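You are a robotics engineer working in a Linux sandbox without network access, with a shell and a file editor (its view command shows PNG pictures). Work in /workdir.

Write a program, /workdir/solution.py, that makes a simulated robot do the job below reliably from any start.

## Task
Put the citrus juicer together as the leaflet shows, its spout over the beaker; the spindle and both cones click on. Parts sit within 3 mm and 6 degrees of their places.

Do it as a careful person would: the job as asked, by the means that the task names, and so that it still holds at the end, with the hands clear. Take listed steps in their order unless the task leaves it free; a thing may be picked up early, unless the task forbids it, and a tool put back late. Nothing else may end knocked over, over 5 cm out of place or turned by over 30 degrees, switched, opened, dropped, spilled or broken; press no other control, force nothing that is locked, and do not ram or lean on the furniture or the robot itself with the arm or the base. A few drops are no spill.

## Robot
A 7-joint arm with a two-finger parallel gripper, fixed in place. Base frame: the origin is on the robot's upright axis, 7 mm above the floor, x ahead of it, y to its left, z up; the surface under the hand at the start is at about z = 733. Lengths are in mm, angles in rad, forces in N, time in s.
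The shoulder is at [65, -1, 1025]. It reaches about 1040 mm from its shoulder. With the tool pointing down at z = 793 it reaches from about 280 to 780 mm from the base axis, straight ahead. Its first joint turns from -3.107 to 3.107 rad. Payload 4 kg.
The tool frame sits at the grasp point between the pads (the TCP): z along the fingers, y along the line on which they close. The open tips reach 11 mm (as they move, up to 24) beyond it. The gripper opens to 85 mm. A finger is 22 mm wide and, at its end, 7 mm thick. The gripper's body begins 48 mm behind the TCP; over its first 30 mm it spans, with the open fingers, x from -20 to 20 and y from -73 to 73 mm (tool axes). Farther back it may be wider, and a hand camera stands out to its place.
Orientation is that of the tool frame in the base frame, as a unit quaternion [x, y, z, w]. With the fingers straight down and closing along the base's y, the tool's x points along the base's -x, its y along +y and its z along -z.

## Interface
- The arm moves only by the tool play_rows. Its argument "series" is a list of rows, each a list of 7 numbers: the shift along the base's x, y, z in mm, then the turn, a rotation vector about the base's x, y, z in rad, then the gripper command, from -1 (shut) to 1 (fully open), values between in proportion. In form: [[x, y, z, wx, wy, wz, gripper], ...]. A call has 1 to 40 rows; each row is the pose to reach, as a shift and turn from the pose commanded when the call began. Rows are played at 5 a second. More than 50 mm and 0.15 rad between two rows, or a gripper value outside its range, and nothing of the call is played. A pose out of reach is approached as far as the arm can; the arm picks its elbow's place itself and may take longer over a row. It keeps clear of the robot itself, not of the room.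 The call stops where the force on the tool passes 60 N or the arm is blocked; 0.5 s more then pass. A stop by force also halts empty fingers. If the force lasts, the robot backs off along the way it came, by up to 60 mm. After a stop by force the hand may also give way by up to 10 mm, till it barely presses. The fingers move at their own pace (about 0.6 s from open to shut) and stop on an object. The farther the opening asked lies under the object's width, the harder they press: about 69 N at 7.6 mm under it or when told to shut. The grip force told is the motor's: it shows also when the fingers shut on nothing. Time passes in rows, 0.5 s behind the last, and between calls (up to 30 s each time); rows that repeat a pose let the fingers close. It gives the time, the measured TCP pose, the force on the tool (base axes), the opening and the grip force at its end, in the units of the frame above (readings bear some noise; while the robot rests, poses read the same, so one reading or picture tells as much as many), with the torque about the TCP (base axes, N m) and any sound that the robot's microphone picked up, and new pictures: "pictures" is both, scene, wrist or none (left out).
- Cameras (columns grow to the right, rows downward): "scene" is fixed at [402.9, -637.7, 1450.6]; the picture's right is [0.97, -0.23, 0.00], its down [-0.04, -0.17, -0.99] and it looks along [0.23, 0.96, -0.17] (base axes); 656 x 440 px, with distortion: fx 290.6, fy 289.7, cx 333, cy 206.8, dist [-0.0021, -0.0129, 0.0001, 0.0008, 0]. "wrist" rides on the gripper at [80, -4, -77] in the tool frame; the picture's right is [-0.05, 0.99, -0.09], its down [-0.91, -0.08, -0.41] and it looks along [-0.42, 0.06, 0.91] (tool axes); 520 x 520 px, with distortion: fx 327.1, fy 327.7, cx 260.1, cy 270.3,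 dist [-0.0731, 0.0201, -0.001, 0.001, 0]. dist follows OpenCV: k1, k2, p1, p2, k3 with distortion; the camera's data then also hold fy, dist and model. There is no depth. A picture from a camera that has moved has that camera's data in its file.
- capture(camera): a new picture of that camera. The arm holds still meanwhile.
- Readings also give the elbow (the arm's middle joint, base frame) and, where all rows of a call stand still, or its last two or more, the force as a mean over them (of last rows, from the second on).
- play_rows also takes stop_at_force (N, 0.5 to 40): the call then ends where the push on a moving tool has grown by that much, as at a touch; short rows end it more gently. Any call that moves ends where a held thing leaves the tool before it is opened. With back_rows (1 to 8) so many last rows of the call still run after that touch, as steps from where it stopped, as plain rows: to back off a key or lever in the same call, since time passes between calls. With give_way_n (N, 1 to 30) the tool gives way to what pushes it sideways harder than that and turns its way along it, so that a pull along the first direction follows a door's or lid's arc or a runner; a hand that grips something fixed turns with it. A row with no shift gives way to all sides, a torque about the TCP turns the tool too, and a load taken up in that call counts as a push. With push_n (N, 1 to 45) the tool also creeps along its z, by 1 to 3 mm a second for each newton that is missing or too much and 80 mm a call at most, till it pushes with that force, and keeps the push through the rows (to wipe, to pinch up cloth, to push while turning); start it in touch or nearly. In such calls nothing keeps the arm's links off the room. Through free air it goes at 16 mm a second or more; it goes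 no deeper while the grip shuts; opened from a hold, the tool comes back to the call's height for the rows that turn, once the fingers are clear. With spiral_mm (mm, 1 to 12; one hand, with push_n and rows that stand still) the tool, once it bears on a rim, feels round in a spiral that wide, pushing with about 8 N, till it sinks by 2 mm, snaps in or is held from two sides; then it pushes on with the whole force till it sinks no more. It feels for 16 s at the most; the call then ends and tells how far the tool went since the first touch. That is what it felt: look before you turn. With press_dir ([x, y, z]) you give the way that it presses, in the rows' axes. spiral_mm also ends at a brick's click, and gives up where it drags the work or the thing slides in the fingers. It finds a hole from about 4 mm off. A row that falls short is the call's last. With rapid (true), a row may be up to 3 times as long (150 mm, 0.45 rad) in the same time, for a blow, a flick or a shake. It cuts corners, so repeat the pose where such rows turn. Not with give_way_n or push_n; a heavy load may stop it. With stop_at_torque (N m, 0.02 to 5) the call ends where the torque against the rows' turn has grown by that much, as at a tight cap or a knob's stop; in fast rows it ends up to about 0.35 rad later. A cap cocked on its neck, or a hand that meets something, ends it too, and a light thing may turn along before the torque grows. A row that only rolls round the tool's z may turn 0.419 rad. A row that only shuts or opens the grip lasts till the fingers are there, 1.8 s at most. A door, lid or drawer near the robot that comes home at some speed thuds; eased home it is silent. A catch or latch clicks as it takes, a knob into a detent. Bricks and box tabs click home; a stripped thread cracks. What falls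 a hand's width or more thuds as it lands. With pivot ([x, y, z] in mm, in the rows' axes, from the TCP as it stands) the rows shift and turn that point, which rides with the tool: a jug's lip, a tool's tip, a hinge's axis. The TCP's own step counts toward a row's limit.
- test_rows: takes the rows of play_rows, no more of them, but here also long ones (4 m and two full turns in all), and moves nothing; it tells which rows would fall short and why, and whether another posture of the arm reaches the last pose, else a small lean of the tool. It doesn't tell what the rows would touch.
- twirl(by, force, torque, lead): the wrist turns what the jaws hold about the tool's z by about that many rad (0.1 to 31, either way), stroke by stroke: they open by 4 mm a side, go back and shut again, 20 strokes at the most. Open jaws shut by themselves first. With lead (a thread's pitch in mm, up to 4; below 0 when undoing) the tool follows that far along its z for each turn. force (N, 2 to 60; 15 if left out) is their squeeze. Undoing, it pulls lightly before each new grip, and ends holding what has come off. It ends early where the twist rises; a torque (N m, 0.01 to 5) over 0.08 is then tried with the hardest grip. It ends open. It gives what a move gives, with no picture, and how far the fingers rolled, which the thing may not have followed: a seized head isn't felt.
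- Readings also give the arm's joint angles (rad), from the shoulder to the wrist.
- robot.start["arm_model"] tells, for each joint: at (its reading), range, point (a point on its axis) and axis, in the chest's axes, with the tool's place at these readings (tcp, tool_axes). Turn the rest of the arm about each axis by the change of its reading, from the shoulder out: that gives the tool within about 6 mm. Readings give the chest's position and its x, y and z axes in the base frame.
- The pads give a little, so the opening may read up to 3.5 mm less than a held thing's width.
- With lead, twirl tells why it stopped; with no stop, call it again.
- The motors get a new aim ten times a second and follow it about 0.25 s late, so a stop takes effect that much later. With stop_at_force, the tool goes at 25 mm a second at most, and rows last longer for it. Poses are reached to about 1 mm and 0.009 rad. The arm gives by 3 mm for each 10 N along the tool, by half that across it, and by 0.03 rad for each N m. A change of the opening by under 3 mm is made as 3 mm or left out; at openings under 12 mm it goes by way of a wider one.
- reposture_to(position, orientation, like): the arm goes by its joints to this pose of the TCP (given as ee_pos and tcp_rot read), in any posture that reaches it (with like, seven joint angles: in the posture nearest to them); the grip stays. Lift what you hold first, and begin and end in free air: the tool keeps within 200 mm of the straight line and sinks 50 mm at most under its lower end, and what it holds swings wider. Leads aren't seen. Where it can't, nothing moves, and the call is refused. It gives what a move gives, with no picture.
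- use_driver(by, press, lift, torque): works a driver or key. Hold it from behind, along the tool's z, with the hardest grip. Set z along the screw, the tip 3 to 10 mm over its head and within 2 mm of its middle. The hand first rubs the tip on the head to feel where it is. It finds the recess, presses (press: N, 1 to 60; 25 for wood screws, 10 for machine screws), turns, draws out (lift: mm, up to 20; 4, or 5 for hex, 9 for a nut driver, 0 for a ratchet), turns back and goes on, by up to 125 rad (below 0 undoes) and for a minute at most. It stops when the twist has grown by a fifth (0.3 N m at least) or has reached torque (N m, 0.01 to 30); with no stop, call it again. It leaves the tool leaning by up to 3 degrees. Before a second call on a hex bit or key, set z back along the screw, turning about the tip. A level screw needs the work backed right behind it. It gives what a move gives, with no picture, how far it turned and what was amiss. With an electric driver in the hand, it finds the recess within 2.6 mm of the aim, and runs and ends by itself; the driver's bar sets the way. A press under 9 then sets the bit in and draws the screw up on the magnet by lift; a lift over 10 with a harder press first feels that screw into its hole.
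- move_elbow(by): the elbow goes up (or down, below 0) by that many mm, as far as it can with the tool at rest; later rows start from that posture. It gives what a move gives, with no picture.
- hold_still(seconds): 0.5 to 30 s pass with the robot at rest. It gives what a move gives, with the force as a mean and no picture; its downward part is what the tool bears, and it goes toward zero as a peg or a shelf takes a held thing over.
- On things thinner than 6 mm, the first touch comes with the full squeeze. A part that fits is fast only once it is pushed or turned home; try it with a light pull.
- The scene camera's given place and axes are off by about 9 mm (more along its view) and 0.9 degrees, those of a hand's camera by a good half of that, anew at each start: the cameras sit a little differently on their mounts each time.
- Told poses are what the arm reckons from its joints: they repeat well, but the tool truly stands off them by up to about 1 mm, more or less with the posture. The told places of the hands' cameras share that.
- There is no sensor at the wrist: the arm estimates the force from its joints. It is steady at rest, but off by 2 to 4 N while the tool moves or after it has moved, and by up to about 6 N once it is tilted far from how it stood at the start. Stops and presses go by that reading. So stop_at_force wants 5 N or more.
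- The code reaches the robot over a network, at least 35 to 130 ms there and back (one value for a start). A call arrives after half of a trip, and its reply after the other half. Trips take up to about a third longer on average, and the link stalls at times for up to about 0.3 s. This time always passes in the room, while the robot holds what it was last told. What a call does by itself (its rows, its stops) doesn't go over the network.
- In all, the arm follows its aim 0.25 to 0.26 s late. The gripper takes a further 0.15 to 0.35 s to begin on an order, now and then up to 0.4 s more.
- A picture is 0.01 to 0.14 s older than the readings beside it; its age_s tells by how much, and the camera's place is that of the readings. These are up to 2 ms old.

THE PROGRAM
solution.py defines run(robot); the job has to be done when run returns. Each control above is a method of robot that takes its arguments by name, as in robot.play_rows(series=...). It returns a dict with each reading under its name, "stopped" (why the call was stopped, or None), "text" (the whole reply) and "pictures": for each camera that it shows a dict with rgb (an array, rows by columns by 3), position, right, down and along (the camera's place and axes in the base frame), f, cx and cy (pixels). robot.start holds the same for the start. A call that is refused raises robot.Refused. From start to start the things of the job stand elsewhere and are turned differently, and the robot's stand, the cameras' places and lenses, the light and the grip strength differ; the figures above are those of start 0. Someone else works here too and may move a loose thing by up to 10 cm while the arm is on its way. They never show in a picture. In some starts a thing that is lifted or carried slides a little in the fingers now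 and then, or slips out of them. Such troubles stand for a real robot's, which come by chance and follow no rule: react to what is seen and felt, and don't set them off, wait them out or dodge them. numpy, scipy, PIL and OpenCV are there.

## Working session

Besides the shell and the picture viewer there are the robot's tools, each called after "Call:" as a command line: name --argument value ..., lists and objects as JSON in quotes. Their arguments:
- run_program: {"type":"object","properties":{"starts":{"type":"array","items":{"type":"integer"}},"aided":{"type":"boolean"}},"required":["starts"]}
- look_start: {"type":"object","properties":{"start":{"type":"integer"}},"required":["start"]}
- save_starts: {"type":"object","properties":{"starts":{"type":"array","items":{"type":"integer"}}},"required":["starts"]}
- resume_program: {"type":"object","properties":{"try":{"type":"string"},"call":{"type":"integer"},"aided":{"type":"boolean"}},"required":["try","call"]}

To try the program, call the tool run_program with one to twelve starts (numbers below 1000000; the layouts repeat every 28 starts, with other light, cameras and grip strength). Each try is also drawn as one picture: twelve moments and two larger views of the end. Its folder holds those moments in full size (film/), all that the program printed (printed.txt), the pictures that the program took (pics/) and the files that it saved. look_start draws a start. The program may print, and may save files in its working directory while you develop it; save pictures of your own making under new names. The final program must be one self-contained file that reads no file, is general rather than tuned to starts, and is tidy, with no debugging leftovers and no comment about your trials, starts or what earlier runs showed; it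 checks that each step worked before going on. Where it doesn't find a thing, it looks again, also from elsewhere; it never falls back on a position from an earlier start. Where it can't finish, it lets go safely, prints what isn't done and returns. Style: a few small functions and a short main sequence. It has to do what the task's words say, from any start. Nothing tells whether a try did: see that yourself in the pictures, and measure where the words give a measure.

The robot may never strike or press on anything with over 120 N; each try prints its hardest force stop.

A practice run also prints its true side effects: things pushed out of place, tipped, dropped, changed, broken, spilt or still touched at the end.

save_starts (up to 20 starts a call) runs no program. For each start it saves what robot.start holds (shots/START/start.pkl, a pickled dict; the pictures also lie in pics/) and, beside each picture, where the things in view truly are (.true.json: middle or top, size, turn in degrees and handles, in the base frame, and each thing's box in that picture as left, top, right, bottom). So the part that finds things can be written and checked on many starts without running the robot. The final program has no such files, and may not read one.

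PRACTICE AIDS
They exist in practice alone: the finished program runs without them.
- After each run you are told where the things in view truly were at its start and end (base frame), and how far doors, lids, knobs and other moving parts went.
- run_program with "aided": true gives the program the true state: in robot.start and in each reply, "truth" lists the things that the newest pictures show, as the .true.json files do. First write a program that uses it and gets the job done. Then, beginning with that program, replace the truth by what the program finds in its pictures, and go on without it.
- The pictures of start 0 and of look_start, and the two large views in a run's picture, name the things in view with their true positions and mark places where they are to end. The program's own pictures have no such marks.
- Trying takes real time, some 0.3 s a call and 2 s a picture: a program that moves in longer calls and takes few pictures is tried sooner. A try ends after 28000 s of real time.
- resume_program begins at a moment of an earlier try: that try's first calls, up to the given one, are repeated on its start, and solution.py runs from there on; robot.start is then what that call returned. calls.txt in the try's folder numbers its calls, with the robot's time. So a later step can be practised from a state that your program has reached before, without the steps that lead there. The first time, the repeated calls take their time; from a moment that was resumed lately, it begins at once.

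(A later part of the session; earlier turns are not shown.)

Call:
run_program --starts '[157,158,159,160,161,162,164,165]' --aided true

```text
start 157: the program ran to its end; ended at 789 s after 245 calls; force stops 0; side effects: none; picture: runs/027_start157/film.png
truly, at the start (base frame, mm): juicer base middle [472.0, 373.0, 810.0], turned 140.0 degrees; drip dish middle [604.0, 141.0, 758.0], turned -129.0 degrees; juice beaker middle [607.0, 381.0, 784.0], turned -138.0 degrees; seal ring middle [315.0, 280.0, 755.0], turned 36.0 degrees; spouted juice bowl middle [345.0, 597.0, 780.0], turned 91.0 degrees; pulp strainer middle [188.0, 389.0, 763.0], turned -1.0 degrees; pulp paddle middle [727.0, 179.0, 757.0], turned -146.0 degrees; dust cover middle [818.0, 329.0, 794.0], turned 69.0 degrees; drive spindle middle [599.0, 243.0, 796.0], turned -64.0 degrees; small lime cone middle [579.0, 496.0, 771.0], turned 91.0 degrees; large orange cone middle [687.0, 44.0, 779.0], turned 56.0 degrees; pizza box inner wall middle [56.0, 570.0, 751.0], turned to 0.0 degrees (shut 90.0, open 0.0); pizza box wall top middle [33.0, 584.0, 751.0], turned to -0.0 degrees (shut 90.0, open 0.0); pizza box left front ear middle [-46.0, 503.0, 751.0], turned to -0.0 degrees (shut 90.0, open 0.0); pizza box front wall middle [10.0, 598.0, 751.0], turned to -0.0 degrees (shut 90.0, open 0.0); pizza box right front ear middle [68.0, 692.0, 751.0], turned to -0.0 degrees (shut 90.0, open 0.0)
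truly, at the end (base frame, mm): juicer base middle [472.0, 375.0, 809.0], turned 139.0 degrees; drip dish middle [512.0, 422.0, 765.0], turned -11.0 degrees; juice beaker middle [512.0, 423.0, 795.0], turned -128.0 degrees; spouted juice bowl middle [458.0, 357.0, 881.0], turned 137.0 degrees; pulp strainer middle [448.0, 345.0, 901.0], turned -29.0 degrees; pulp paddle middle [447.0, 345.0, 901.0], turned -40.0 degrees; dust cover middle [449.0, 345.0, 952.0], turned 90.0 degrees; large orange cone middle [446.0, 345.0, 938.0], turned 96.0 degrees; spindle block middle [599.0, 243.0, 764.0], turned -27.0 degrees
truly, parts that move: pizza box inner wall turns from 90 (shut) to 0 (open) degrees: 0 at the start, 0 to 0 on the way, 0 at the end; pizza box wall top turns from 90 (shut) to 0 (open) degrees: -0 at the start, -0 to -0 on the way, -0 at the end; pizza box left front ear turns from 90 (shut) to 0 (open) degrees: -0 at the start, -0 to -0 on the way, -0 at the end; pizza box front wall turns from 90 (shut) to 0 (open) degrees: -0 at the start, -0 to -0 on the way, -0 at the end; pizza box right front ear turns from 90 (shut) to 0 (open) degrees: -0 at the start, -0 to -0 on the way, -0 at the end
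Fitting the seal ring: stopped in row 8: the held thing left the tool; the commanded pose is now the measured one
The juicer is put together.
calls 246 real 1215 cpu 262

start 158: the program ran to its end; ended at 806 s after 203 calls; force stops 0; side effects: none; picture: runs/027_start158/film.png
truly, at the start (base frame, mm): juicer base middle [246.0, 563.0, 807.0], turned 153.0 degrees; drip dish middle [156.0, 321.0, 753.0], turned 121.0 degrees; juice beaker middle [424.0, 348.0, 780.0], turned 67.0 degrees; seal ring middle [254.0, 298.0, 749.0], turned 1.0 degrees; spouted juice bowl middle [592.0, 604.0, 775.0], turned 42.0 degrees; pulp strainer middle [-84.0, 372.0, 758.0], turned 169.0 degrees; pulp paddle middle [560.0, 340.0, 752.0], turned -86.0 degrees; dust cover middle [-10.0, 570.0, 791.0], turned -114.0 degrees; drive spindle middle [579.0, 463.0, 793.0], turned 41.0 degrees; small lime cone middle [217.0, 383.0, 767.0], turned -119.0 degrees; large orange cone middle [424.0, 441.0, 774.0], turned -133.0 degrees
truly, at the end (base frame, mm): juicer base middle [246.0, 563.0, 807.0], turned 153.0 degrees; drip dish middle [276.0, 622.0, 760.0], turned 94.0 degrees; juice beaker middle [277.0, 622.0, 792.0], turned 99.0 degrees; seal ring middle [228.0, 528.0, 855.0], turned -86.0 degrees; spouted juice bowl middle [590.0, 604.0, 775.0], turned 37.0 degrees; pulp strainer middle [-84.0, 372.0, 758.0], turned 169.0 degrees; pulp paddle middle [560.0, 340.0, 752.0], turned -86.0 degrees; dust cover middle [-10.0, 570.0, 791.0], turned -114.0 degrees; drive spindle middle [227.0, 527.0, 895.0], turned 89.0 degrees; small lime cone middle [217.0, 383.0, 767.0], turned -119.0 degrees; large orange cone middle [424.0, 441.0, 774.0],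 turned -133.0 degrees; hanging eye nut middle [712.0, 593.0, 764.0], turned 179.0 degrees; spindle block middle [579.0, 463.0, 759.0], turned 6.0 degrees; feeder cover middle [817.0, 610.0, 758.0], turned 54.0 degrees; feeding flower middle [745.0, 398.0, 759.0], turned -153.0 degrees; feeding flower middle [787.0, 419.0, 759.0], turned -153.0 degrees
truly, parts that move: pizza box inner wall turns from 90 (shut) to 0 (open) degrees: 0 at the start, 0 to 0 on the way, 0 at the end; pizza box wall top turns from 90 (shut) to 0 (open) degrees: -0 at the start, -0 to -0 on the way, -0 at the end
Fitting the drive spindle: stopped in row 5: the held thing left the tool; the commanded pose is now the measured one
Fitting the juice bowl: the juicer base is not where it was
Fitting the juice bowl: the juicer base is not where it was
Fitting the juice bowl: the juicer base is not where it was
Fitting the juice bowl: the juicer base is not where it was
Fitting the juice bowl: the juicer base is not where it was
Fitting the juice bowl: the juicer base is not where it was
Stopped: the juice bowl could not be fitted. Not fitted: juice bowl, pulp strainer, pulp paddle, lime cone, orange cone, dust cover.
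calls 204 real 1208 cpu 267

start 159: the program ran to its end; ended at 1027 s after 359 calls; force stops 0; side effects: none; picture: runs/027_start159/film.png
truly, at the start (base frame, mm): juicer base middle [669.0, 158.0, 794.0], turned -99.0 degrees; drip dish middle [551.0, 335.0, 746.0], turned 165.0 degrees; juice beaker middle [498.0, -110.0, 770.0], turned -149.0 degrees; seal ring middle [483.0, 184.0, 743.0], turned 147.0 degrees; spouted juice bowl middle [712.0, -176.0, 766.0], turned -109.0 degrees; pulp strainer middle [656.0, 524.0, 750.0], turned 50.0 degrees; pulp paddle middle [461.0, 20.0, 745.0], turned 17.0 degrees; dust cover middle [731.0, 305.0, 780.0], turned -100.0 degrees; drive spindle middle [676.0, 15.0, 782.0], turned -46.0 degrees; small lime cone middle [829.0, 101.0, 758.0], turned 63.0 degrees; large orange cone middle [458.0, 102.0, 765.0], turned -143.0 degrees; spindle block middle [676.0, 15.0, 751.0], turned -90.0 degrees
truly, at the end (base frame, mm): juicer base middle [670.0, 158.0, 794.0], turned -99.0 degrees; drip dish middle [612.0, 167.0, 752.0], turned 166.0 degrees; juice beaker middle [613.0, 166.0, 781.0], turned -134.0 degrees; spouted juice bowl middle [692.0, 154.0, 862.0], turned -97.0 degrees; pulp strainer middle [707.0, 152.0, 881.0], turned 13.0 degrees; pulp paddle middle [706.0, 151.0, 881.0], turned -95.0 degrees; dust cover middle [708.0, 152.0, 929.0], turned -107.0 degrees; large orange cone middle [706.0, 152.0, 916.0], turned 150.0 degrees; spindle block middle [677.0, 15.0, 751.0], turned -90.0 degrees; juicer leaflet middle [971.0, 57.0, 870.0], turned -97.0 degrees
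truly, parts that move: pizza box inner wall turns from 90 (shut) to 0 (open) degrees: 0 at the start, 0 to 0 on the way, 0 at the end; pizza box wall top turns from 90 (shut) to 0 (open) degrees: -0 at the start, -0 to -0 on the way, -0 at the end; pizza box left front ear turns from 90 (shut) to 0 (open) degrees: -0 at the start, -0 to -0 on the way, -0 at the end; pizza box front wall turns from 90 (shut) to 0 (open) degrees: -0 at the start, -0 to -0 on the way, -0 at the end; pizza box right front ear turns from 90 (shut) to 0 (open) degrees: -0 at the start, -0 to -0 on the way, -0 at the end
Fitting the seal ring: the seal ring is not in its seat
Fitting the pulp strainer: the pulp strainer does not go in
Fitting the dust cover: the dust cover is not in its seat
The juicer is put together.
calls 360 real 1531 cpu 296

start 160: the program ran to its end; ended at 923 s after 291 calls; force stops 0; side effects: none; picture: runs/027_start160/film.png
truly, at the start (base frame, mm): juicer base middle [230.0, 552.0, 793.0], turned -158.0 degrees; drip dish middle [420.0, 359.0, 746.0], turned 47.0 degrees; juice beaker middle [594.0, 414.0, 769.0], turned 109.0 degrees; seal ring middle [278.0, 369.0, 743.0], turned -8.0 degrees; spouted juice bowl middle [-8.0, 583.0, 765.0], turned -114.0 degrees; pulp strainer middle [77.0, 428.0, 750.0], turned 23.0 degrees; pulp paddle middle [369.0, 718.0, 745.0], turned -129.0 degrees; dust cover middle [534.0, 713.0, 779.0], turned -60.0 degrees; drive spindle middle [488.0, 516.0, 780.0], turned 71.0 degrees; small lime cone middle [468.0, 443.0, 758.0], turned -80.0 degrees; large orange cone middle [372.0, 563.0, 764.0], turned 164.0 degrees
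truly, at the end (base frame, mm): juicer base middle [231.0, 552.0, 793.0], turned -158.0 degrees; drip dish middle [209.0, 605.0, 752.0], turned 171.0 degrees; juice beaker middle [209.0, 606.0, 779.0], turned 172.0 degrees; spouted juice bowl middle [239.0, 533.0, 858.0], turned -160.0 degrees; pulp strainer middle [243.0, 521.0, 876.0], turned -5.0 degrees; pulp paddle middle [245.0, 520.0, 876.0], turned -158.0 degrees; dust cover middle [243.0, 521.0, 923.0], turned -48.0 degrees; large orange cone middle [244.0, 519.0, 910.0], turned -93.0 degrees; spindle block middle [488.0, 516.0, 751.0], turned -10.0 degrees; juicer leaflet middle [226.0, 856.0, 871.0], turned 7.0 degrees
truly, parts that move: pizza box inner wall turns from 90 (shut) to 0 (open) degrees: 0 at the start, 0 to 0 on the way, 0 at the end; pizza box right front ear turns from 90 (shut) to 0 (open) degrees: -0 at the start, -0 to -0 on the way, -0 at the end; pizza box wall top turns from 90 (shut) to 0 (open) degrees: -0 at the start, -0 to -0 on the way, -0 at the end; pizza box front wall turns from 90 (shut) to 0 (open) degrees: -0 at the start, -0 to -0 on the way, -0 at the end; pizza box left front ear turns from 90 (shut) to 0 (open) degrees: -0 at the start, -0 to -0 on the way, -0 at the end
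Fitting the drip dish: the drip dish is not where it was
Fitting the seal ring: the seal ring is not in its seat
Fitting the seal ring: the seal ring is not in its seat
The juicer is put together.
calls 292 real 1382 cpu 293

start 161: the program ran to its end; ended at 835 s after 199 calls; force stops 0; side effects: none; picture: runs/027_start161/film.png
truly, at the start (base frame, mm): juicer base middle [399.0, 497.0, 793.0], turned 26.0 degrees; drip dish middle [634.0, 285.0, 746.0], turned -54.0 degrees; juice beaker middle [534.0, 460.0, 770.0], turned 145.0 degrees; seal ring middle [310.0, 269.0, 744.0], turned 108.0 degrees; spouted juice bowl middle [776.0, 474.0, 766.0], turned 120.0 degrees; pulp strainer middle [143.0, 339.0, 751.0], turned 153.0 degrees; pulp paddle middle [461.0, 303.0, 745.0], turned -94.0 degrees; dust cover middle [188.0, 568.0, 779.0], turned 103.0 degrees; drive spindle middle [574.0, 356.0, 781.0], turned 177.0 degrees; small lime cone middle [544.0, 254.0, 759.0], turned -128.0 degrees; large orange cone middle [716.0, 266.0, 765.0], turned -109.0 degrees; spindle block middle [574.0, 356.0, 752.0], turned -44.0 degrees
truly, at the end (base frame, mm): juicer base middle [399.0, 497.0, 793.0], turned 26.0 degrees; drip dish middle [424.0, 446.0, 753.0], turned 26.0 degrees; juice beaker middle [423.0, 446.0, 780.0], turned -149.0 degrees; seal ring middle [383.0, 529.0, 836.0], turned 157.0 degrees; spouted juice bowl middle [779.0, 470.0, 766.0], turned 110.0 degrees; pulp strainer middle [143.0, 339.0, 751.0], turned 153.0 degrees; pulp paddle middle [461.0, 303.0, 745.0], turned -94.0 degrees; dust cover middle [188.0, 568.0, 779.0], turned 103.0 degrees; drive spindle middle [384.0, 528.0, 870.0], turned -156.0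 degrees; small lime cone middle [544.0, 254.0, 759.0], turned -128.0 degrees; large orange cone middle [716.0, 266.0, 765.0], turned -109.0 degrees; feeding flower middle [912.0, 316.0, 756.0], turned 179.0 degrees; hanging eye nut middle [962.0, 382.0, 760.0], turned -170.0 degrees; spindle block middle [574.0, 356.0, 752.0], turned -44.0 degrees; feeding flower middle [965.0, 316.0, 756.0], turned 179.0 degrees; flower block middle [992.0, 315.0, 745.0], turned -1.0 degrees
truly, parts that move: pizza box right front ear turns from 90 (shut) to 0 (open) degrees: -0 at the start, -0 to -0 on the way, -0 at the end; pizza box inner wall turns from 90 (shut) to 0 (open) degrees: 0 at the start, 0 to 0 on the way, 0 at the end; pizza box wall top turns from 90 (shut) to 0 (open) degrees: -0 at the start, -0 to -0 on the way, -0 at the end; pizza box front wall turns from 90 (shut) to 0 (open) degrees: -0 at the start, -0 to -0 on the way, -0 at the end
Fitting the juice bowl: the juicer base is not where it was
Fitting the juice bowl: the juicer base is not where it was
Fitting the juice bowl: the juicer base is not where it was
Fitting the juice bowl: the juicer base is not where it was
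Fitting the juice bowl: the juicer base is not where it was
Fitting the juice bowl: the juicer base is not where it was
Stopped: the juice bowl could not be fitted. Not fitted: juice bowl, pulp strainer, pulp paddle, lime cone, orange cone, dust cover.
calls 200 real 1286 cpu 313

start 162: the program ran to its end; ended at 947 s after 281 calls; force stops 0; side effects: none; picture: runs/027_start162/film.png
truly, at the start (base frame, mm): juicer base middle [615.0, 318.0, 802.0], turned -92.0 degrees; drip dish middle [447.0, 211.0, 754.0], turned -80.0 degrees; juice beaker middle [444.0, 371.0, 778.0], turned 117.0 degrees; seal ring middle [740.0, 137.0, 751.0], turned -147.0 degrees; spouted juice bowl middle [739.0, -7.0, 774.0], turned 34.0 degrees; pulp strainer middle [525.0, 590.0, 759.0], turned 25.0 degrees; pulp paddle middle [479.0, 104.0, 753.0], turned 135.0 degrees; dust cover middle [732.0, 520.0, 787.0], turned 29.0 degrees; drive spindle middle [580.0, 55.0, 789.0], turned -132.0 degrees; small lime cone middle [779.0, 288.0, 767.0], turned -31.0 degrees; large orange cone middle [594.0, 186.0, 773.0], turned -1.0 degrees; spindle block middle [580.0, 55.0, 760.0], turned -93.0 degrees; feeding flower middle [591.0, -155.0, 764.0], turned 84.0 degrees; feeding flower middle [586.0, -208.0, 764.0], turned 84.0 degrees; flower block middle [583.0, -234.0, 753.0], turned -96.0 degrees; feeding flower middle [580.0, -260.0, 764.0], turned 84.0 degrees
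truly, at the end (base frame, mm): juicer base middle [615.0, 318.0, 802.0], turned -92.0 degrees; drip dish middle [559.0, 320.0, 761.0], turned -31.0 degrees; juice beaker middle [560.0, 320.0, 788.0], turned 85.0 degrees; spouted juice bowl middle [637.0, 318.0, 867.0], turned -90.0 degrees; pulp strainer middle [651.0, 317.0, 886.0], turned 55.0 degrees; pulp paddle middle [652.0, 318.0, 886.0], turned -91.0 degrees; dust cover middle [651.0, 318.0, 933.0], turned 17.0 degrees; large orange cone middle [651.0, 317.0, 920.0], turned 97.0 degrees; juicer leaflet middle [959.0, 308.0, 879.0], turned -92.0 degrees; spindle block middle [580.0, 55.0, 760.0], turned -93.0 degrees
truly, parts that move: pizza box inner wall turns from 90 (shut) to 0 (open) degrees: 0 at the start, 0 to 0 on the way, 0 at the end; pizza box left front ear turns from 90 (shut) to 0 (open) degrees: -0 at the start, -0 to -0 on the way, -0 at the end; pizza box wall top turns from 90 (shut) to 0 (open) degrees: -0 at the start, -0 to -0 on the way, -0 at the end; pizza box front wall turns from 90 (shut) to 0 (open) degrees: -0 at the start, -0 to -0 on the way, -0 at the end; pizza box right front ear turns from 90 (shut) to 0 (open) degrees: -0 at the start, -0 to -0 on the way, -0 at the end
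Fitting the seal ring: the seal ring is not in its seat
Fitting the seal ring: the seal ring is not in its seat
Fitting the seal ring: the seal ring is not in its seat
The juicer is put together.
calls 282 real 1325 cpu 294

start 164: the program ran to its end; ended at 749 s after 235 calls; force stops 0; side effects: none; picture: runs/027_start164/film.png
truly, at the start (base frame, mm): juicer base middle [433.0, 493.0, 789.0], turned -34.0 degrees; drip dish middle [657.0, 474.0, 741.0], turned -115.0 degrees; juice beaker middle [431.0, 260.0, 765.0], turned 3.0 degrees; seal ring middle [272.0, 426.0, 738.0], turned 90.0 degrees; spouted juice bowl middle [687.0, 246.0, 761.0], turned -56.0 degrees; pulp strainer middle [271.0, 667.0, 746.0], turned 162.0 degrees; pulp paddle middle [519.0, 105.0, 740.0], turned -14.0 degrees; dust cover middle [422.0, 749.0, 775.0], turned 125.0 degrees; drive spindle middle [544.0, 284.0, 777.0], turned -14.0 degrees; small lime cone middle [327.0, 307.0, 754.0], turned -53.0 degrees; large orange cone middle [630.0, 383.0, 760.0], turned -36.0 degrees; spindle block middle [544.0, 284.0, 747.0], turned -84.0 degrees
truly, at the end (base frame, mm): juicer base middle [433.0, 493.0, 789.0], turned -34.0 degrees; drip dish middle [402.0, 445.0, 748.0], turned -91.0 degrees; juice beaker middle [401.0, 446.0, 776.0], turned 20.0 degrees; spouted juice bowl middle [446.0, 512.0, 856.0], turned -35.0 degrees; pulp strainer middle [455.0, 523.0, 875.0], turned 158.0 degrees; pulp paddle middle [454.0, 523.0, 875.0], turned -34.0 degrees; dust cover middle [456.0, 523.0, 923.0], turned 122.0 degrees; large orange cone middle [453.0, 523.0, 910.0], turned -9.0 degrees; spindle block middle [544.0, 284.0, 747.0], turned -84.0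 degrees; juicer leaflet middle [765.0, 577.0, 866.0], turned -61.0 degrees
truly, parts that move: pizza box left front ear turns from 90 (shut) to 0 (open) degrees: -0 at the start, -0 to -0 on the way, -0 at the end; pizza box inner wall turns from 90 (shut) to 0 (open) degrees: 0 at the start, 0 to 0 on the way, 0 at the end; pizza box wall top turns from 90 (shut) to 0 (open) degrees: -0 at the start, -0 to -0 on the way, -0 at the end; pizza box front wall turns from 90 (shut) to 0 (open) degrees: -0 at the start, -0 to -0 on the way, -0 at the end; pizza box right front ear turns from 90 (shut) to 0 (open) degrees: -0 at the start, -0 to -0 on the way, -0 at the end
The juicer is put together.
calls 236 real 1242 cpu 262

start 165: the program ran to its end; ended at 751 s after 221 calls; force stops 0; side effects: none; picture: runs/027_start165/film.png
truly, at the start (base frame, mm): juicer base middle [120.0, 595.0, 797.0], turned 13.0 degrees; drip dish middle [301.0, 408.0, 748.0], turned -10.0 degrees; juice beaker middle [404.0, 437.0, 772.0], turned -138.0 degrees; seal ring middle [154.0, 385.0, 745.0], turned 173.0 degrees; spouted juice bowl middle [532.0, 505.0, 768.0], turned 4.0 degrees; pulp strainer middle [3.0, 392.0, 753.0], turned -108.0 degrees; pulp paddle middle [378.0, 548.0, 747.0], turned -71.0 degrees; dust cover middle [-123.0, 573.0, 782.0], turned 117.0 degrees; drive spindle middle [345.0, 732.0, 784.0], turned -109.0 degrees; small lime cone middle [280.0, 565.0, 761.0], turned -63.0 degrees; large orange cone middle [241.0, 458.0, 768.0], turned 110.0 degrees
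truly, at the end (base frame, mm): juicer base middle [120.0, 595.0, 797.0], turned 13.0 degrees; drip dish middle [133.0, 538.0, 755.0], turned -57.0 degrees; juice beaker middle [134.0, 539.0, 783.0], turned -86.0 degrees; spouted juice bowl middle [114.0, 616.0, 864.0], turned 13.0 degrees; pulp strainer middle [112.0, 631.0, 884.0], turned -110.0 degrees; pulp paddle middle [111.0, 631.0, 884.0], turned 7.0 degrees; dust cover middle [111.0, 631.0, 931.0], turned 89.0 degrees; large orange cone middle [112.0, 630.0, 919.0], turned 123.0 degrees; juicer leaflet middle [51.0, 847.0, 873.0], turned 8.0 degrees; spindle block middle [345.0, 732.0, 754.0], turned 4.0 degrees
truly, parts that move: pizza box inner wall turns from 90 (shut) to 0 (open) degrees: 0 at the start, 0 to 0 on the way, 0 at the end; pizza box wall top turns from 90 (shut) to 0 (open) degrees: -0 at the start, -0 to -0 on the way, -0 at the end; pizza box left front ear turns from 90 (shut) to 0 (open) degrees: -0 at the start, -0 to -0 on the way, -0 at the end; pizza box front wall turns from 90 (shut) to 0 (open) degrees: -0 at the start, -0 to -0 on the way, -0 at the end; pizza box right front ear turns from 90 (shut) to 0 (open) degrees: -0 at the start, -0 to -0 on the way, -0 at the end
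The juicer is put together.
calls 222 real 1210 cpu 260
```

```bash
cd /workdir/dev && cat an.py && cat sm.py && cat tl.py && cat crop.py && cat res.py && cat bench2.py && cat ed.py
```

```text
from cal import *
import re
BY={p.name:p for p in NAMES.values()};TN={p.name:n for n,p in NAMES.items()}
STD=('time_s','ee_pos','tcp_rot','ft_force','ft_torque','gripper_width','gripper_force','joint angles','elbow','chest position','chest axes',"joints allow a turn about the tool's z of",'mean force')
def load(s):
    p=sorted(glob.glob(f'/workdir/runs/*{"" if "_" in str(s) else "_start"}{s}/log.pkl'))[-1];L=pickle.load(open(p,'rb'))
    if len(L[-1]['state']['cal'])==3:
        cast=colour_cast([mk(r,Calibration(np.eye(4))) for r in L[1:12] if r.get('pictures')]);old=p.split('/')[-2]<'014'
        for r in L:
            st=r['state'];M,S,z=st['cal'];st['cal']=M,S/(1+.0035*old),z+.9*old,cast;st['poses']={n:pose_of(UP*.9*old)@q for n,q in st['poses'].items()}
    return L
HH={'dust cover':86,'drive spindle':82,'seal ring':10,'juicer base':116}
def err(r,name,pose,S):
    t=[t for t in r.get('truth',[]) if t['name']==TN[name]]
    if not t: return None
    t=t[0];p=BY[name];c=apply(pose,S*np.array([37.5 if p is BASE else 15 if p is BOWL else 0,0,HH.get(name,p.shape.height)/2]))
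    y=tool_of(r)[:3,1];e=c-t['centre'];x=np.cross(UP,y)
    return np.array([e@x,e@y,e[2],np.degrees(tilt_of(pose)),t['tilt'],np.degrees(wrap(heading_of(pose[:,0])-np.radians(t['yaw']-90))) if p in(BASE,BOWL) else 0])
def f(a,d=1): return '-' if a is None else '['+' '.join(f'{v:.{d}f}' for v in a)+']'
def show(s,pat):
    L=load(s)
    for i,r in enumerate(L):
        w=[x for x in r['where'] if x not in('play','go','fit','fit_patiently','<listcomp>','<genexpr>')];tag=f"{i} {r['part'][-8:]} {'/'.join(w[::-1])}"
        if not re.search(pat,tag): continue
        st=r.get('state');o=[tag,f(r['ee_pos']),f(r['ft_force'],0),f"w{r['gripper_width']}/{r['gripper_force']:.0f}"]
        if r.get('pictures') and st and i:
            S=st['cal'][1]
            if st['held']: o+=['held',f(err(r,st['held'],tool_of(r)@st['in_hand'],S)),f"{st['held_score'] or 0:.2f}",'guide',f(err(r,BY[st['held']].guide.name,st['poses'][BY[st['held']].guide.name],S))]
            elif st['checked']: c=st['checked'];o+=[f'chk {c[0]:.2f}/{c[1]:.2f}',f((c[2]-c[3])[:3,3]),f(err(r,r['part'],c[2],S))]
            elif r['part'] in st['poses']: o+=['err',f(err(r,r['part'],st['poses'][r['part']],S))]
        o+=[re.sub('the force on the tool changed.*','touch',l)[:200] for l in r['text'].split('\n') if l.split(':')[0] not in STD and i]
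        print(*o)
def pics(s,pat,sz=320):
    out=[]
    for i,r in enumerate(load(s)):
        w=[x for x in r['where'] if x not in('play','go','fit','fit_patiently','look')];tag=f"{i} {r['part'][-8:]} {'/'.join(w[::-1])}"
        if not r.get('pictures') or not re.search(pat,tag): continue
        st=r['state'];v=mk(r,Calibration(*st['cal']));p=BY.get(r['part']);P=tool_of(r)@st['in_hand'] if st['held'] else st['checked'][2] if st['checked'] else st['poses'].get(r['part'])
        im=draw(v,[p.shape,p.pointer],P,sz,2,40) if P is not None and sz>0 else cv2.resize(v.lens['rgb'],(abs(sz),abs(sz)),interpolation=cv2.INTER_AREA)
        out.append(cv2.putText(im,f'{s} '+tag,(3,14),0,.45,(255,255,0),1))
    return out
if __name__=='__main__':
    if len(sys.argv)>3: sheet([im for s in sys.argv[1].split(',') for im in pics(s,sys.argv[2],int(sys.argv[4]))],int(sys.argv[3]))
    else:
        for s in sys.argv[1].split(','): print('#',s);show(s,sys.argv[2])
from an import *
import os
def summary(s,verbose):
    L=load(s);out=[];TR={}
    for r in L: TR.update({t['name']:t for t in r.get('truth') or []})
    for p in LEAFLET_ORDER:
        R=[(i,r) for i,r in enumerate(L) if r['part']==p.name]
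        if not R: continue
        n=sum(r['where'][:3]==['play','go','lower_into_seat'] for i,r in R)-sum(r['where'][:4]==['play','go','look','line_up'] for i,r in R)
        o=[]
        for i,r in R:
            st=r['state'];S=st['cal'][1]
            if st['checked']: c=st['checked'];d=(c[2]-c[3])[:3,3];o+=[f'c{c[0]:.2f}/{c[1]:.2f} xy{np.hypot(*d[:2]):.1f} z{d[2]:.1f} t{tilt_of(c[2])*p.shape.radius:.1f}']
            if r['where'][1:4]==['set_fingers','let_go','fit']: o+=[f"gap{st['poses'][p.name][2,3]-st['cal'][2]-p.seat[2]*S:.1f}"]
            if 'line_up' in r['where'] and r.get('pictures'): o+=[f"h{st['held_score'] or 0:.2f} k{st['track_score'] or 0:.2f}"]
            if 'pick_up' in r['where'] and r.get('pictures'): o+=[f"@{i} p{st['track_score'] or 0:.2f}"]
        out.append((p.name.split()[0 if 'cone' in p.name else 1][:6],n,' '.join(o)))
    if verbose:
        print('#',s);[print(*x) for x in out if re.search(verbose,x[0])]
    else: print(s,' '.join(f'{a}:{n}' for a,n,_ in out),'| thud',[(i,r['part'][-6:]) for i,r in enumerate(L) if 'thud' in r['text'] or 'left the tool' in r['text']],'q3',max(abs(r['joint angles'][2]) for r in L))
if __name__=='__main__':
    for s in eval(f'[*{sys.argv[1]}]') if 'range' in sys.argv[1] else sys.argv[1].split(','): summary(s,sys.argv[2] if len(sys.argv)>2 else '')
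from an import *
L=load(sys.argv[1])
for i,r in list(enumerate(L))[int(sys.argv[2]):int(sys.argv[3])]:
    print(i,r['where'][1:2],f(r['ee_pos']),f(r['ft_force'],0),r['gripper_width'],r['gripper_force'],[(t['centre'],t['yaw'],t['tilt']) for t in r['truth'] if re.search(sys.argv[4],t['name'])] if r.get('pictures') else '',(r['stopped'] or '')[8:40])
"""python crop.py TRY from to truthname half size cols"""
from an import *
L=load(sys.argv[1]);out=[];h=int(sys.argv[5]);sz=int(sys.argv[6]);c=None
for i,r in enumerate(L):
    if r.get('pictures') and int(sys.argv[2])<=i<=int(sys.argv[3]):
        c=([t['centre'] for t in r['truth'] if sys.argv[4] in t['name']]+[c])[0]
        if c is None: continue
        st=r['state'];v=mk(r,Calibration(*st['cal']));p=v.project(np.array(c))
        out.append(cv2.putText(cv2.resize(cv2.getRectSubPix(v.lens['rgb'],(2*h,2*h),tuple(np.clip(p.round(),0,519))),(sz,sz),interpolation=cv2.INTER_CUBIC),str(i),(3,14),0,.5,(255,255,0),1))
sheet(out,int(sys.argv[7]))
"""python res.py TRY CALL body.py : builds solution.py that restores the scene at that call and runs body(scene, arm, robot)."""
from an import *
import os
L=load(sys.argv[1]);st=L[int(sys.argv[2])]['state'];st={k:st.get(k) for k in('poses','held','in_hand','cal','fitted','homes')}
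r0=[r for r in L if r.get('pictures')][0];st['camera']=np.linalg.inv(tool_of(r0))@told_pose(r0['pictures']['wrist']);st['opening']=([r['kw']['series'][-1][-1] for r in L[1:int(sys.argv[2])+1] if 'series' in r['kw']][-1]+1)*42.5
st["taken_at"]=([np.eye(4)]+[tool_of(r) for r in L[:int(sys.argv[2])+1] if r['where'][1:3]==['set_fingers','pick_up']])[-1]
open('/tmp/res_tail.py','w').write(f'''
_st=pickle.loads({pickle.dumps(st)!r})
def T(arm,name): return [(t['centre'],t['yaw'],t['tilt']) for t in arm.reply.get('truth',[]) if name in t['name']]
def _run(robot):
    arm=Arm.__new__(Arm);arm.robot,arm.reply,arm.opening,arm.clicked,arm.camera=robot,robot.start,_st['opening'],False,_st['camera']
    scene=Scene(arm);B={{p.name:p for p in NAMES.values()}}
    scene.calibration=Calibration(*_st['cal']);scene.poses={{B[n]:q for n,q in _st['poses'].items()}};scene.fitted=[B[n] for n in _st['fitted']]
    scene.held,scene.in_hand=B.get(_st['held']),_st['in_hand'];scene.homes=dict(scene.poses)
    if scene.held: scene.homes[scene.held]=_st['taken_at']@scene.in_hand
    scene.homes.update({B[n]:q for n,q in (_st['homes'] or {}).items()})
    body(scene,arm,robot)
'''+open(sys.argv[3]).read())
os.system('./build.sh dev /tmp/res_tail.py')
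"""replays track / find_on_juicer on logged pictures"""
from an import *
from multiprocessing import Pool
RUNS=[p.split('/')[-2] for p in sorted(glob.glob('/workdir/runs/*/log.pkl')) if p.split('/')[-2][:3] in sys.argv[1].split(',')]
def restore(st):
    sc=Scene(None);sc.calibration=Calibration(*st['cal']);sc.poses={BY[n]:q.copy() for n,q in st['poses'].items()};sc.fitted=[BY[n] for n in st['fitted']];return sc
def job(n):
    L=load(n);out=[];seen={}
    P=[(i,r) for i,r in enumerate(L) if r.get('pictures') and r['part']]
    for k,(i,r) in enumerate(P):
        p=BY[r['part']];sc=restore(L[i-1]['state']);st=r['state'];S=sc.scale;key=(r['part'],r['where'][3]);seen[key]=seen.get(key,0)+1
        if r['where'][3] in('pick_up','line_up') and seen[key]<3 and not r['stopped']:
            v=mk(r,sc.calibration)
            if st['held']: v.hide(apply(tool_of(r)@st['in_hand'],p.shape.hull*S));q=DISH if p is BEAKER else sc.anchor
            else: q=p
            if q not in sc.poses: continue
            sh=SPINDLE_IN_BLOCK if q is SPINDLE else q.shape;last=sc.poses[q]
            try: e=err(r,q.name,sc.track(q,sh,v)@last,S)
            except Trouble: e=None
            s=sc.track_score;sc.poses[q]=pose_of((25,15,0))@last
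            with suppress(Trouble): sc.track(q,sh,v)
            out.append((r['where'][3],p.name,s,sc.track_score,np.nan if e is None else np.hypot(*e[:2]),n,i))
        if st['checked'] and 'locate' not in r['where']:
            V=[mk(q,sc.calibration) for _,q in P[k-2:k+1]];sc.look_round=lambda *a:V;ok=sc.find_on_juicer(p);c=sc.checked;e=err(r,p.name,c[2],S);t=[t for t in r['truth'] if t['name']==TN[p.name]]
            d=(c[2]-c[3])[:3,3];seated=sc.is_seated(p);nxt=np.nan
            if seated and p is not COVER:
                sc.accept(p);q=LEAFLET_ORDER[LEAFLET_ORDER.index(p)+1];sc.find_on_juicer(q);nxt=max(sc.checked[:2])
            out.append(('check',p.name,c[0],c[1],np.hypot(*d[:2]),d[2],tilt_of(c[2])*p.shape.radius,nxt,n,i,seated,e))
    return out
if __name__=='__main__':
    R=sum(Pool(2).map(job,RUNS,1),[]);pickle.dump(R,open('b2.pkl','wb'))
    for kind in('pick_up','line_up','check'):
      print(kind,'score false err' if kind!='check' else 'seat other xy z tiltmm nextabsent')
      for p in LEAFLET_ORDER:
        a=np.array([e[2:8 if kind=='check' else 5] for e in R if e[:2]==(kind,p.name) and (kind!='check' or e[10])])
        if len(a): print(f' {p.name:14}',len(a),f(np.nanmin(a,0),2),f(np.nanmedian(a,0),2),f(np.nanmax(a,0),2))
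    for e in R:
        if e[0]=='check' and not e[10]: print(e[1],f(e[2:7],2),e[8:10],f(e[11]))
        if e[0]!='check' and not e[4]<1.8: print(e[:2],f(e[2:5],2),e[5:])
def sub(f,a,b):
    f=F(f);s=open(f).read(); assert s.count(a)==1,(f,a,s.count(a)); open(f,'w').write(s.replace(a,b))
def between(f,a,b,new):
    f=F(f);s=open(f).read(); i=s.index(a); j=s.index(b,i) if b else len(s); open(f,'w').write(s[:i]+new+s[j:])
def F(f):
    import glob
    return glob.glob(f'/workdir/src/{f}_*.py')[0] if len(f)==1 else f
```

```bash
cd /workdir/dev && python sm.py 157,158,159,160,161,162,164,165; python sm.py 157,158,159,160,161,162,164,165 'bowl|ring|strain|cover'; python an.py 157,158,159,160,161,162,164,165 'bowl line_up' 5 -300 2>&1 | tail -3
```

```text
157 dish:0 beaker:0 ring:-2 spindl:0 bowl:1 strain:0 paddle:0 lime:0 orange:0 cover:0 | thud [(60, 'l ring')] q3 0.663
158 dish:0 beaker:0 ring:-1 spindl:-1 bowl:-6 | thud [(78, 'pindle')] q3 0.822
159 dish:0 beaker:0 ring:-1 spindl:0 bowl:0 strain:12 paddle:0 lime:4 orange:0 cover:0 | thud [] q3 0.949
160 dish:0 beaker:0 ring:-1 spindl:0 bowl:0 strain:0 paddle:2 lime:2 orange:0 cover:0 | thud [] q3 0.693
161 dish:0 beaker:0 ring:-1 spindl:0 bowl:-6 | thud [] q3 0.648
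162 dish:0 beaker:0 ring:-1 spindl:0 bowl:0 strain:0 paddle:0 lime:2 orange:0 cover:0 | thud [] q3 1.121
164 dish:0 beaker:0 ring:-1 spindl:0 bowl:0 strain:0 paddle:0 lime:0 orange:0 cover:0 | thud [] q3 0.654
165 dish:0 beaker:0 ring:-1 spindl:0 bowl:0 strain:0 paddle:0 lime:0 orange:0 cover:0 | thud [] q3 1.389
# 157
ring -2 @56 p0.69 h0.00 k0.00 @69 p0.69 h0.11 k0.57 h0.40 k0.55 gap9.3 c0.57/0.58 xy1.6 z-0.9 t0.1
bowl 1 @118 p0.60 h0.35 k0.43 gap0.4 c0.56/0.57 xy1.4 z0.0 t0.4
strain 0 @141 p0.51 h0.31 k0.51 gap-1.6 c0.74/0.74 xy1.5 z0.9 t0.5
cover 0 @231 p0.56 h0.50 k0.61 gap-0.5 c0.51/0.51 xy1.2 z0.3 t1.0
# 158
ring -1 @54 p0.65 h0.32 k0.59 h0.38 k0.46 gap-16.8 c0.55/0.56 xy1.0 z-0.8 t0.1
bowl -6 @112 p0.59 h0.32 k0.00 @128 p0.58 h0.38 k0.00 @144 p0.58 h0.36 k0.00 @160 p0.58 h0.28 k0.00 @176 p0.58 h0.36 k0.00 @192 p0.59 h0.36 k0.00
# 159
ring -1 @57 p0.71 h0.10 k0.59 h0.24 k0.60 gap2.8 c0.26/0.63 xy7.4 z12.4 t13.4 c0.25/0.64 xy6.7 z12.0 t13.4 c0.58/0.58 xy0.9 z-0.4 t0.1
bowl 0 @125 p0.54 h0.37 k0.50 gap1.4 c0.46/0.46 xy0.6 z0.3 t0.2
strain 12 @143 p0.56 h0.44 k0.49 @210 p0.54 h0.40 k0.52 gap-3.7 c0.64/0.64 xy0.6 z1.5 t0.4
cover 0 @323 p0.55 h0.37 k0.52 gap0.0 c0.40/0.42 xy1.6 z0.1 t1.3 c0.42/0.43 xy1.6 z2.4 t1.5 @345 p0.55 h0.31 k0.49 gap0.3 c0.43/0.43 xy1.3 z0.7 t0.8
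# 160
ring -1 @65 p0.67 h0.27 k0.67 h0.43 k0.59 gap-5.2 c0.50/0.69 xy0.2 z11.3 t10.1 c0.46/0.68 xy0.3 z12.1 t10.2 c0.51/0.67 xy0.1 z11.0 t10.0 c0.54/0.68 xy0.2 z11.1 t9.9 c0.60/0.60 xy1.1 z-0.3 t0.1
bowl 0 @151 p0.60 h0.34 k0.50 gap0.4 c0.53/0.53 xy0.7 z-0.1 t0.2
strain 0 @169 p0.61 h0.38 k0.52 gap1.4 c0.69/0.69 xy0.8 z1.1 t0.3
cover 0 @277 p0.65 h0.48 k0.65 gap0.5 c0.46/0.45 xy1.9 z0.4 t1.1
# 161
ring -1 @55 p0.71 h0.26 k0.64 h0.47 k0.49 gap13.0 c0.53/0.53 xy1.1 z-0.6 t0.0
bowl -6 c0.17/0.19 xy6.4 z-1.1 t9.1 @108 p0.49 h0.33 k0.00 @124 p0.48 h0.36 k0.00 @140 p0.48 h0.37 k0.00 @156 p0.49 h0.31 k0.00 @172 p0.48 h0.35 k0.00 @188 p0.50 h0.37 k0.00
# 162
ring -1 @55 p0.68 h0.11 k0.56 h0.17 k0.57 gap4.7 c0.47/0.70 xy0.4 z11.4 t10.6 c0.50/0.70 xy0.4 z11.4 t10.6 c0.52/0.71 xy0.8 z10.9 t9.5 c0.52/0.72 xy0.9 z10.9 t9.7 c0.52/0.71 xy0.7 z10.2 t8.3 c0.53/0.68 xy0.8 z11.1 t8.1 c0.58/0.58 xy1.0 z-0.9 t0.0
bowl 0 @166 p0.00 @167 p0.58 h0.34 k0.46 gap0.2 c0.53/0.53 xy0.8 z-0.4 t0.2
strain 0 @184 p0.67 h0.37 k0.56 gap1.8 c0.67/0.68 xy0.6 z0.8 t0.3
cover 0 @267 p0.57 h0.51 k0.58 gap-0.6 c0.44/0.45 xy0.9 z1.3 t0.9
# 164
ring -1 @55 p0.74 h0.20 k0.61 h0.45 k0.61 gap-2.2 c0.58/0.59 xy0.7 z-0.4 t0.1
bowl 0 @102 p0.64 h0.26 k0.57 gap0.1 c0.55/0.55 xy0.7 z-0.1 t0.1
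strain 0 @119 p0.71 h0.42 k0.55 gap-0.9 c0.75/0.76 xy1.5 z1.2 t0.4
cover 0 @221 p0.60 h0.46 k0.51 gap1.0 c0.52/0.54 xy1.1 z0.6 t0.6
# 165
ring -1 @59 p0.74 h0.26 k0.66 h0.36 k0.58 gap-16.5 c0.56/0.56 xy0.7 z-0.4 t0.0
bowl 0 @104 p0.57 h0.40 k0.50 gap-0.1 c0.56/0.57 xy0.9 z-0.4 t0.1
strain 0 @122 p0.69 h0.29 k0.49 gap1.2 c0.73/0.73 xy1.3 z0.5 t0.4
cover 0 @207 p0.55 h0.33 k0.51 gap-0.3 c0.49/0.51 xy2.0 z1.7 t0.6
```

View /workdir/dev/m.png

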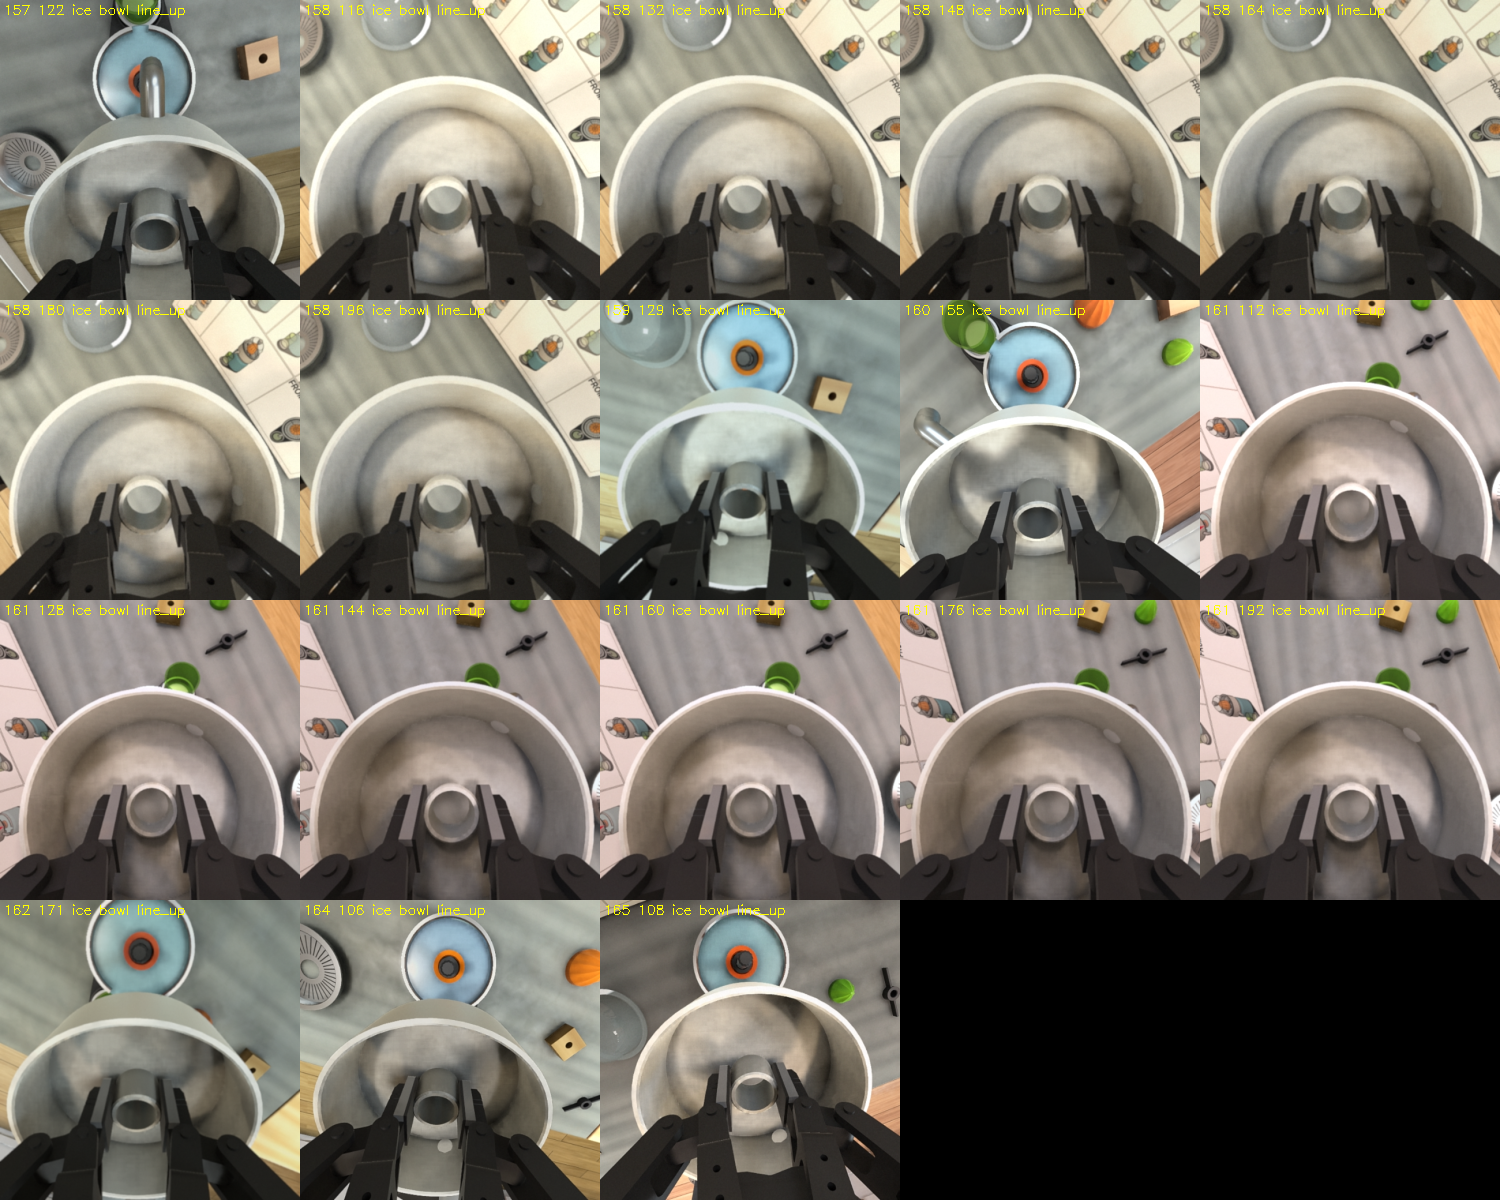

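```bash
cd /workdir/dev && python an.py 157,158,159,160,161,162,164,165 'ring (line_up|lower).*look' 6 260 2>&1 | tail -3;  python an.py 159,160,161,165 'ring (pick_up|line_up|lower|let_go)' | cut -c1-220
```

```text
    return _nx.concatenate(arrs, 0, dtype=dtype, casting=casting)
           ~~~~~~~~~~~~~~~^^^^^^^^^^^^^^^^^^^^^^^^^^^^^^^^^^^^^^^
ValueError: need at least one array to concatenate
# 159
57 eal ring pick_up/look [467.1 180.0 788.0] [-0 -1 0] w21.8/0 err [-0.1 0.2 -1.0 0.0 0.0 0.0]
58 eal ring pick_up [467.6 181.0 788.2] [-0 -2 1] w21.8/0
59 eal ring pick_up/feel_down [467.3 180.5 767.6] [-0 -1 0] w21.8/0
60 eal ring pick_up/set_fingers [468.2 180.9 768.7] [-1 -2 3] w5.1/69
61 eal ring line_up/look [670.3 104.1 905.1] [-1 0 -0] w5.1/69 held [2.7 -2.0 -8.7 14.5 1.0 0.0] 0.10 guide [-0.3 0.3 -0.1 0.0 0.0 -0.1]
62 eal ring line_up [704.6 141.6 918.1] [-1 -1 -0] w5.1/68
63 eal ring line_up/feel_down [704.3 141.8 899.3] [-1 -1 -0] w5.1/68
64 eal ring line_up/look [705.1 141.1 899.4] [-1 -1 0] w5.1/69 held [1.7 -5.9 -21.5 0.6 15.0 0.0] 0.24 guide [-0.2 0.2 -0.1 0.0 0.0 -0.1]
65 eal ring lower_into_seat [704.8 142.0 902.7] [-1 -1 0] w5.1/69
66 eal ring lower_into_seat/look [704.8 142.2 902.6] [-1 -1 0] w5.1/68 err [0.6 -9.3 -33.3 1.2 16.0 0.0]
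67 eal ring let_go/set_fingers [704.8 142.1 902.6] [-1 -1 0] w20.8/0
68 eal ring let_go [704.6 142.1 915.0] [-2 -0 -1] w20.8/0
# 160
65 eal ring pick_up/look [272.4 384.0 789.5] [-2 1 -0] w22.1/0 err [-0.6 -0.6 0.3 0.0 0.0 0.0]
66 eal ring pick_up [272.4 384.2 789.6] [-2 1 1] w22.1/0
67 eal ring pick_up/feel_down [272.4 384.8 769.2] [-1 -1 -0] w22.1/0
68 eal ring pick_up/set_fingers [272.6 384.8 769.6] [-1 0 1] w5.3/66
69 eal ring line_up/look [186.5 500.0 901.6] [-1 0 2] w5.3/67 held [1.3 0.3 -9.6 2.6 5.0 0.0] 0.27 guide [0.1 0.0 0.3 0.0 0.0 0.3]
70 eal ring line_up [230.7 526.3 912.9] [-2 4 -0] w5.3/67
71 eal ring line_up/feel_down [230.6 525.4 893.7] [-2 1 1] w5.3/67
72 eal ring line_up/look [230.6 525.5 894.1] [-2 1 1] w5.3/67 held [-0.2 3.1 -15.4 5.9 4.0 0.0] 0.43 guide [0.4 0.0 0.3 0.0 0.0 0.3]
73 eal ring lower_into_seat [232.2 525.9 897.2] [0 3 2] w5.3/67
74 eal ring lower_into_seat/feel_down [231.9 526.2 879.8] [-0 3 1] w5.3/67 stopped in row 16: touch
75 eal ring lower_into_seat/look [231.9 526.3 880.1] [-0 3 2] w5.3/67 err [-0.4 5.2 -22.5 2.8 6.0 0.0]
76 eal ring let_go/set_fingers [231.9 526.3 880.1] [-1 3 2] w20.7/0
77 eal ring let_go [232.0 525.4 913.1] [-0 2 1] w20.7/0
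# 161
55 eal ring pick_up/look [310.1 284.2 789.3] [2 0 -1] w21.1/0 err [-0.1 0.1 -0.5 0.0 0.0 0.0]
56 eal ring pick_up [309.8 284.4 789.7] [2 0 -1] w21.1/0
57 eal ring pick_up/feel_down [310.0 284.1 769.1] [3 0 -0] w21.5/0
58 eal ring pick_up/set_fingers [310.0 284.0 769.1] [3 1 -0] w5.9/55
59 eal ring line_up/look [326.1 514.4 902.2] [1 -0 -2] w5.9/55 held [0.2 -0.0 -0.3 4.4 2.0 0.0] 0.26 guide [0.4 0.4 0.5 0.0 0.0 0.5]
60 eal ring line_up [372.7 537.0 903.9] [1 -1 -3] w5.9/55
61 eal ring line_up/feel_down [372.4 536.7 885.3] [1 1 -2] w5.9/55
62 eal ring line_up/look [372.7 536.5 885.4] [1 1 -2] w5.9/55 held [0.5 -0.1 -0.2 1.2 2.0 0.0] 0.47 guide [0.5 0.5 0.5 0.0 0.0 0.5]
63 eal ring lower_into_seat [372.9 537.1 888.0] [2 1 -2] w5.9/55
64 eal ring lower_into_seat/feel_down [373.5 537.1 874.7] [2 -0 1] w5.9/56 stopped in row 14: touch
65 eal ring lower_into_seat/look [373.7 537.3 874.7] [2 0 0] w5.9/55 err [0.1 0.4 -0.0 0.2 2.0 0.0]
66 eal ring let_go/set_fingers [373.7 537.3 874.8] [2 0 -0] w21.8/0
67 eal ring let_go [373.0 537.1 918.9] [2 2 -2] w21.8/0
# 165
59 eal ring pick_up/look [146.7 398.9 791.7] [-0 -1 -1] w21.6/0 err [0.8 -0.2 0.1 0.0 0.0 0.0]
60 eal ring pick_up [146.6 399.2 790.6] [-1 -2 -1] w21.6/0
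61 eal ring pick_up/feel_down [147.4 399.7 769.8] [1 -1 -0] w21.6/0
62 eal ring pick_up/set_fingers [147.5 399.6 769.9] [-0 -1 -0] w6.8/20
63 eal ring line_up/look [64.8 592.6 907.2] [-2 -2 -2] w6.8/21 held [1.2 2.8 -8.7 16.3 1.0 0.0] 0.26 guide [0.3 0.0 -0.2 0.0 0.0 -0.4]
64 eal ring line_up [103.0 630.1 920.2] [-2 -2 -2] w6.8/20
65 eal ring line_up/feel_down [102.0 629.6 899.2] [-1 -5 -2] w6.8/20
66 eal ring line_up/look [102.6 630.0 900.5] [-1 -5 -2] w6.8/21 held [0.7 5.8 -18.8 2.2 15.0 0.0] 0.36 guide [0.1 0.2 -0.2 0.0 0.0 -0.4]
67 eal ring lower_into_seat [104.1 629.1 903.2] [-1 -3 -2] w6.8/20
68 eal ring lower_into_seat/feel_down [104.4 629.4 880.7] [-2 -4 1] w6.8/20
69 eal ring lower_into_seat/look [104.4 629.4 880.7] [-2 -4 1] w6.8/20 err [1.4 8.9 -28.8 0.1 17.0 0.0]
70 eal ring let_go/set_fingers [104.3 629.3 879.2] [-3 -2 -2] w22.8/0
71 eal ring let_go [104.7 629.4 918.0] [-2 -3 -3] w22.8/0
```

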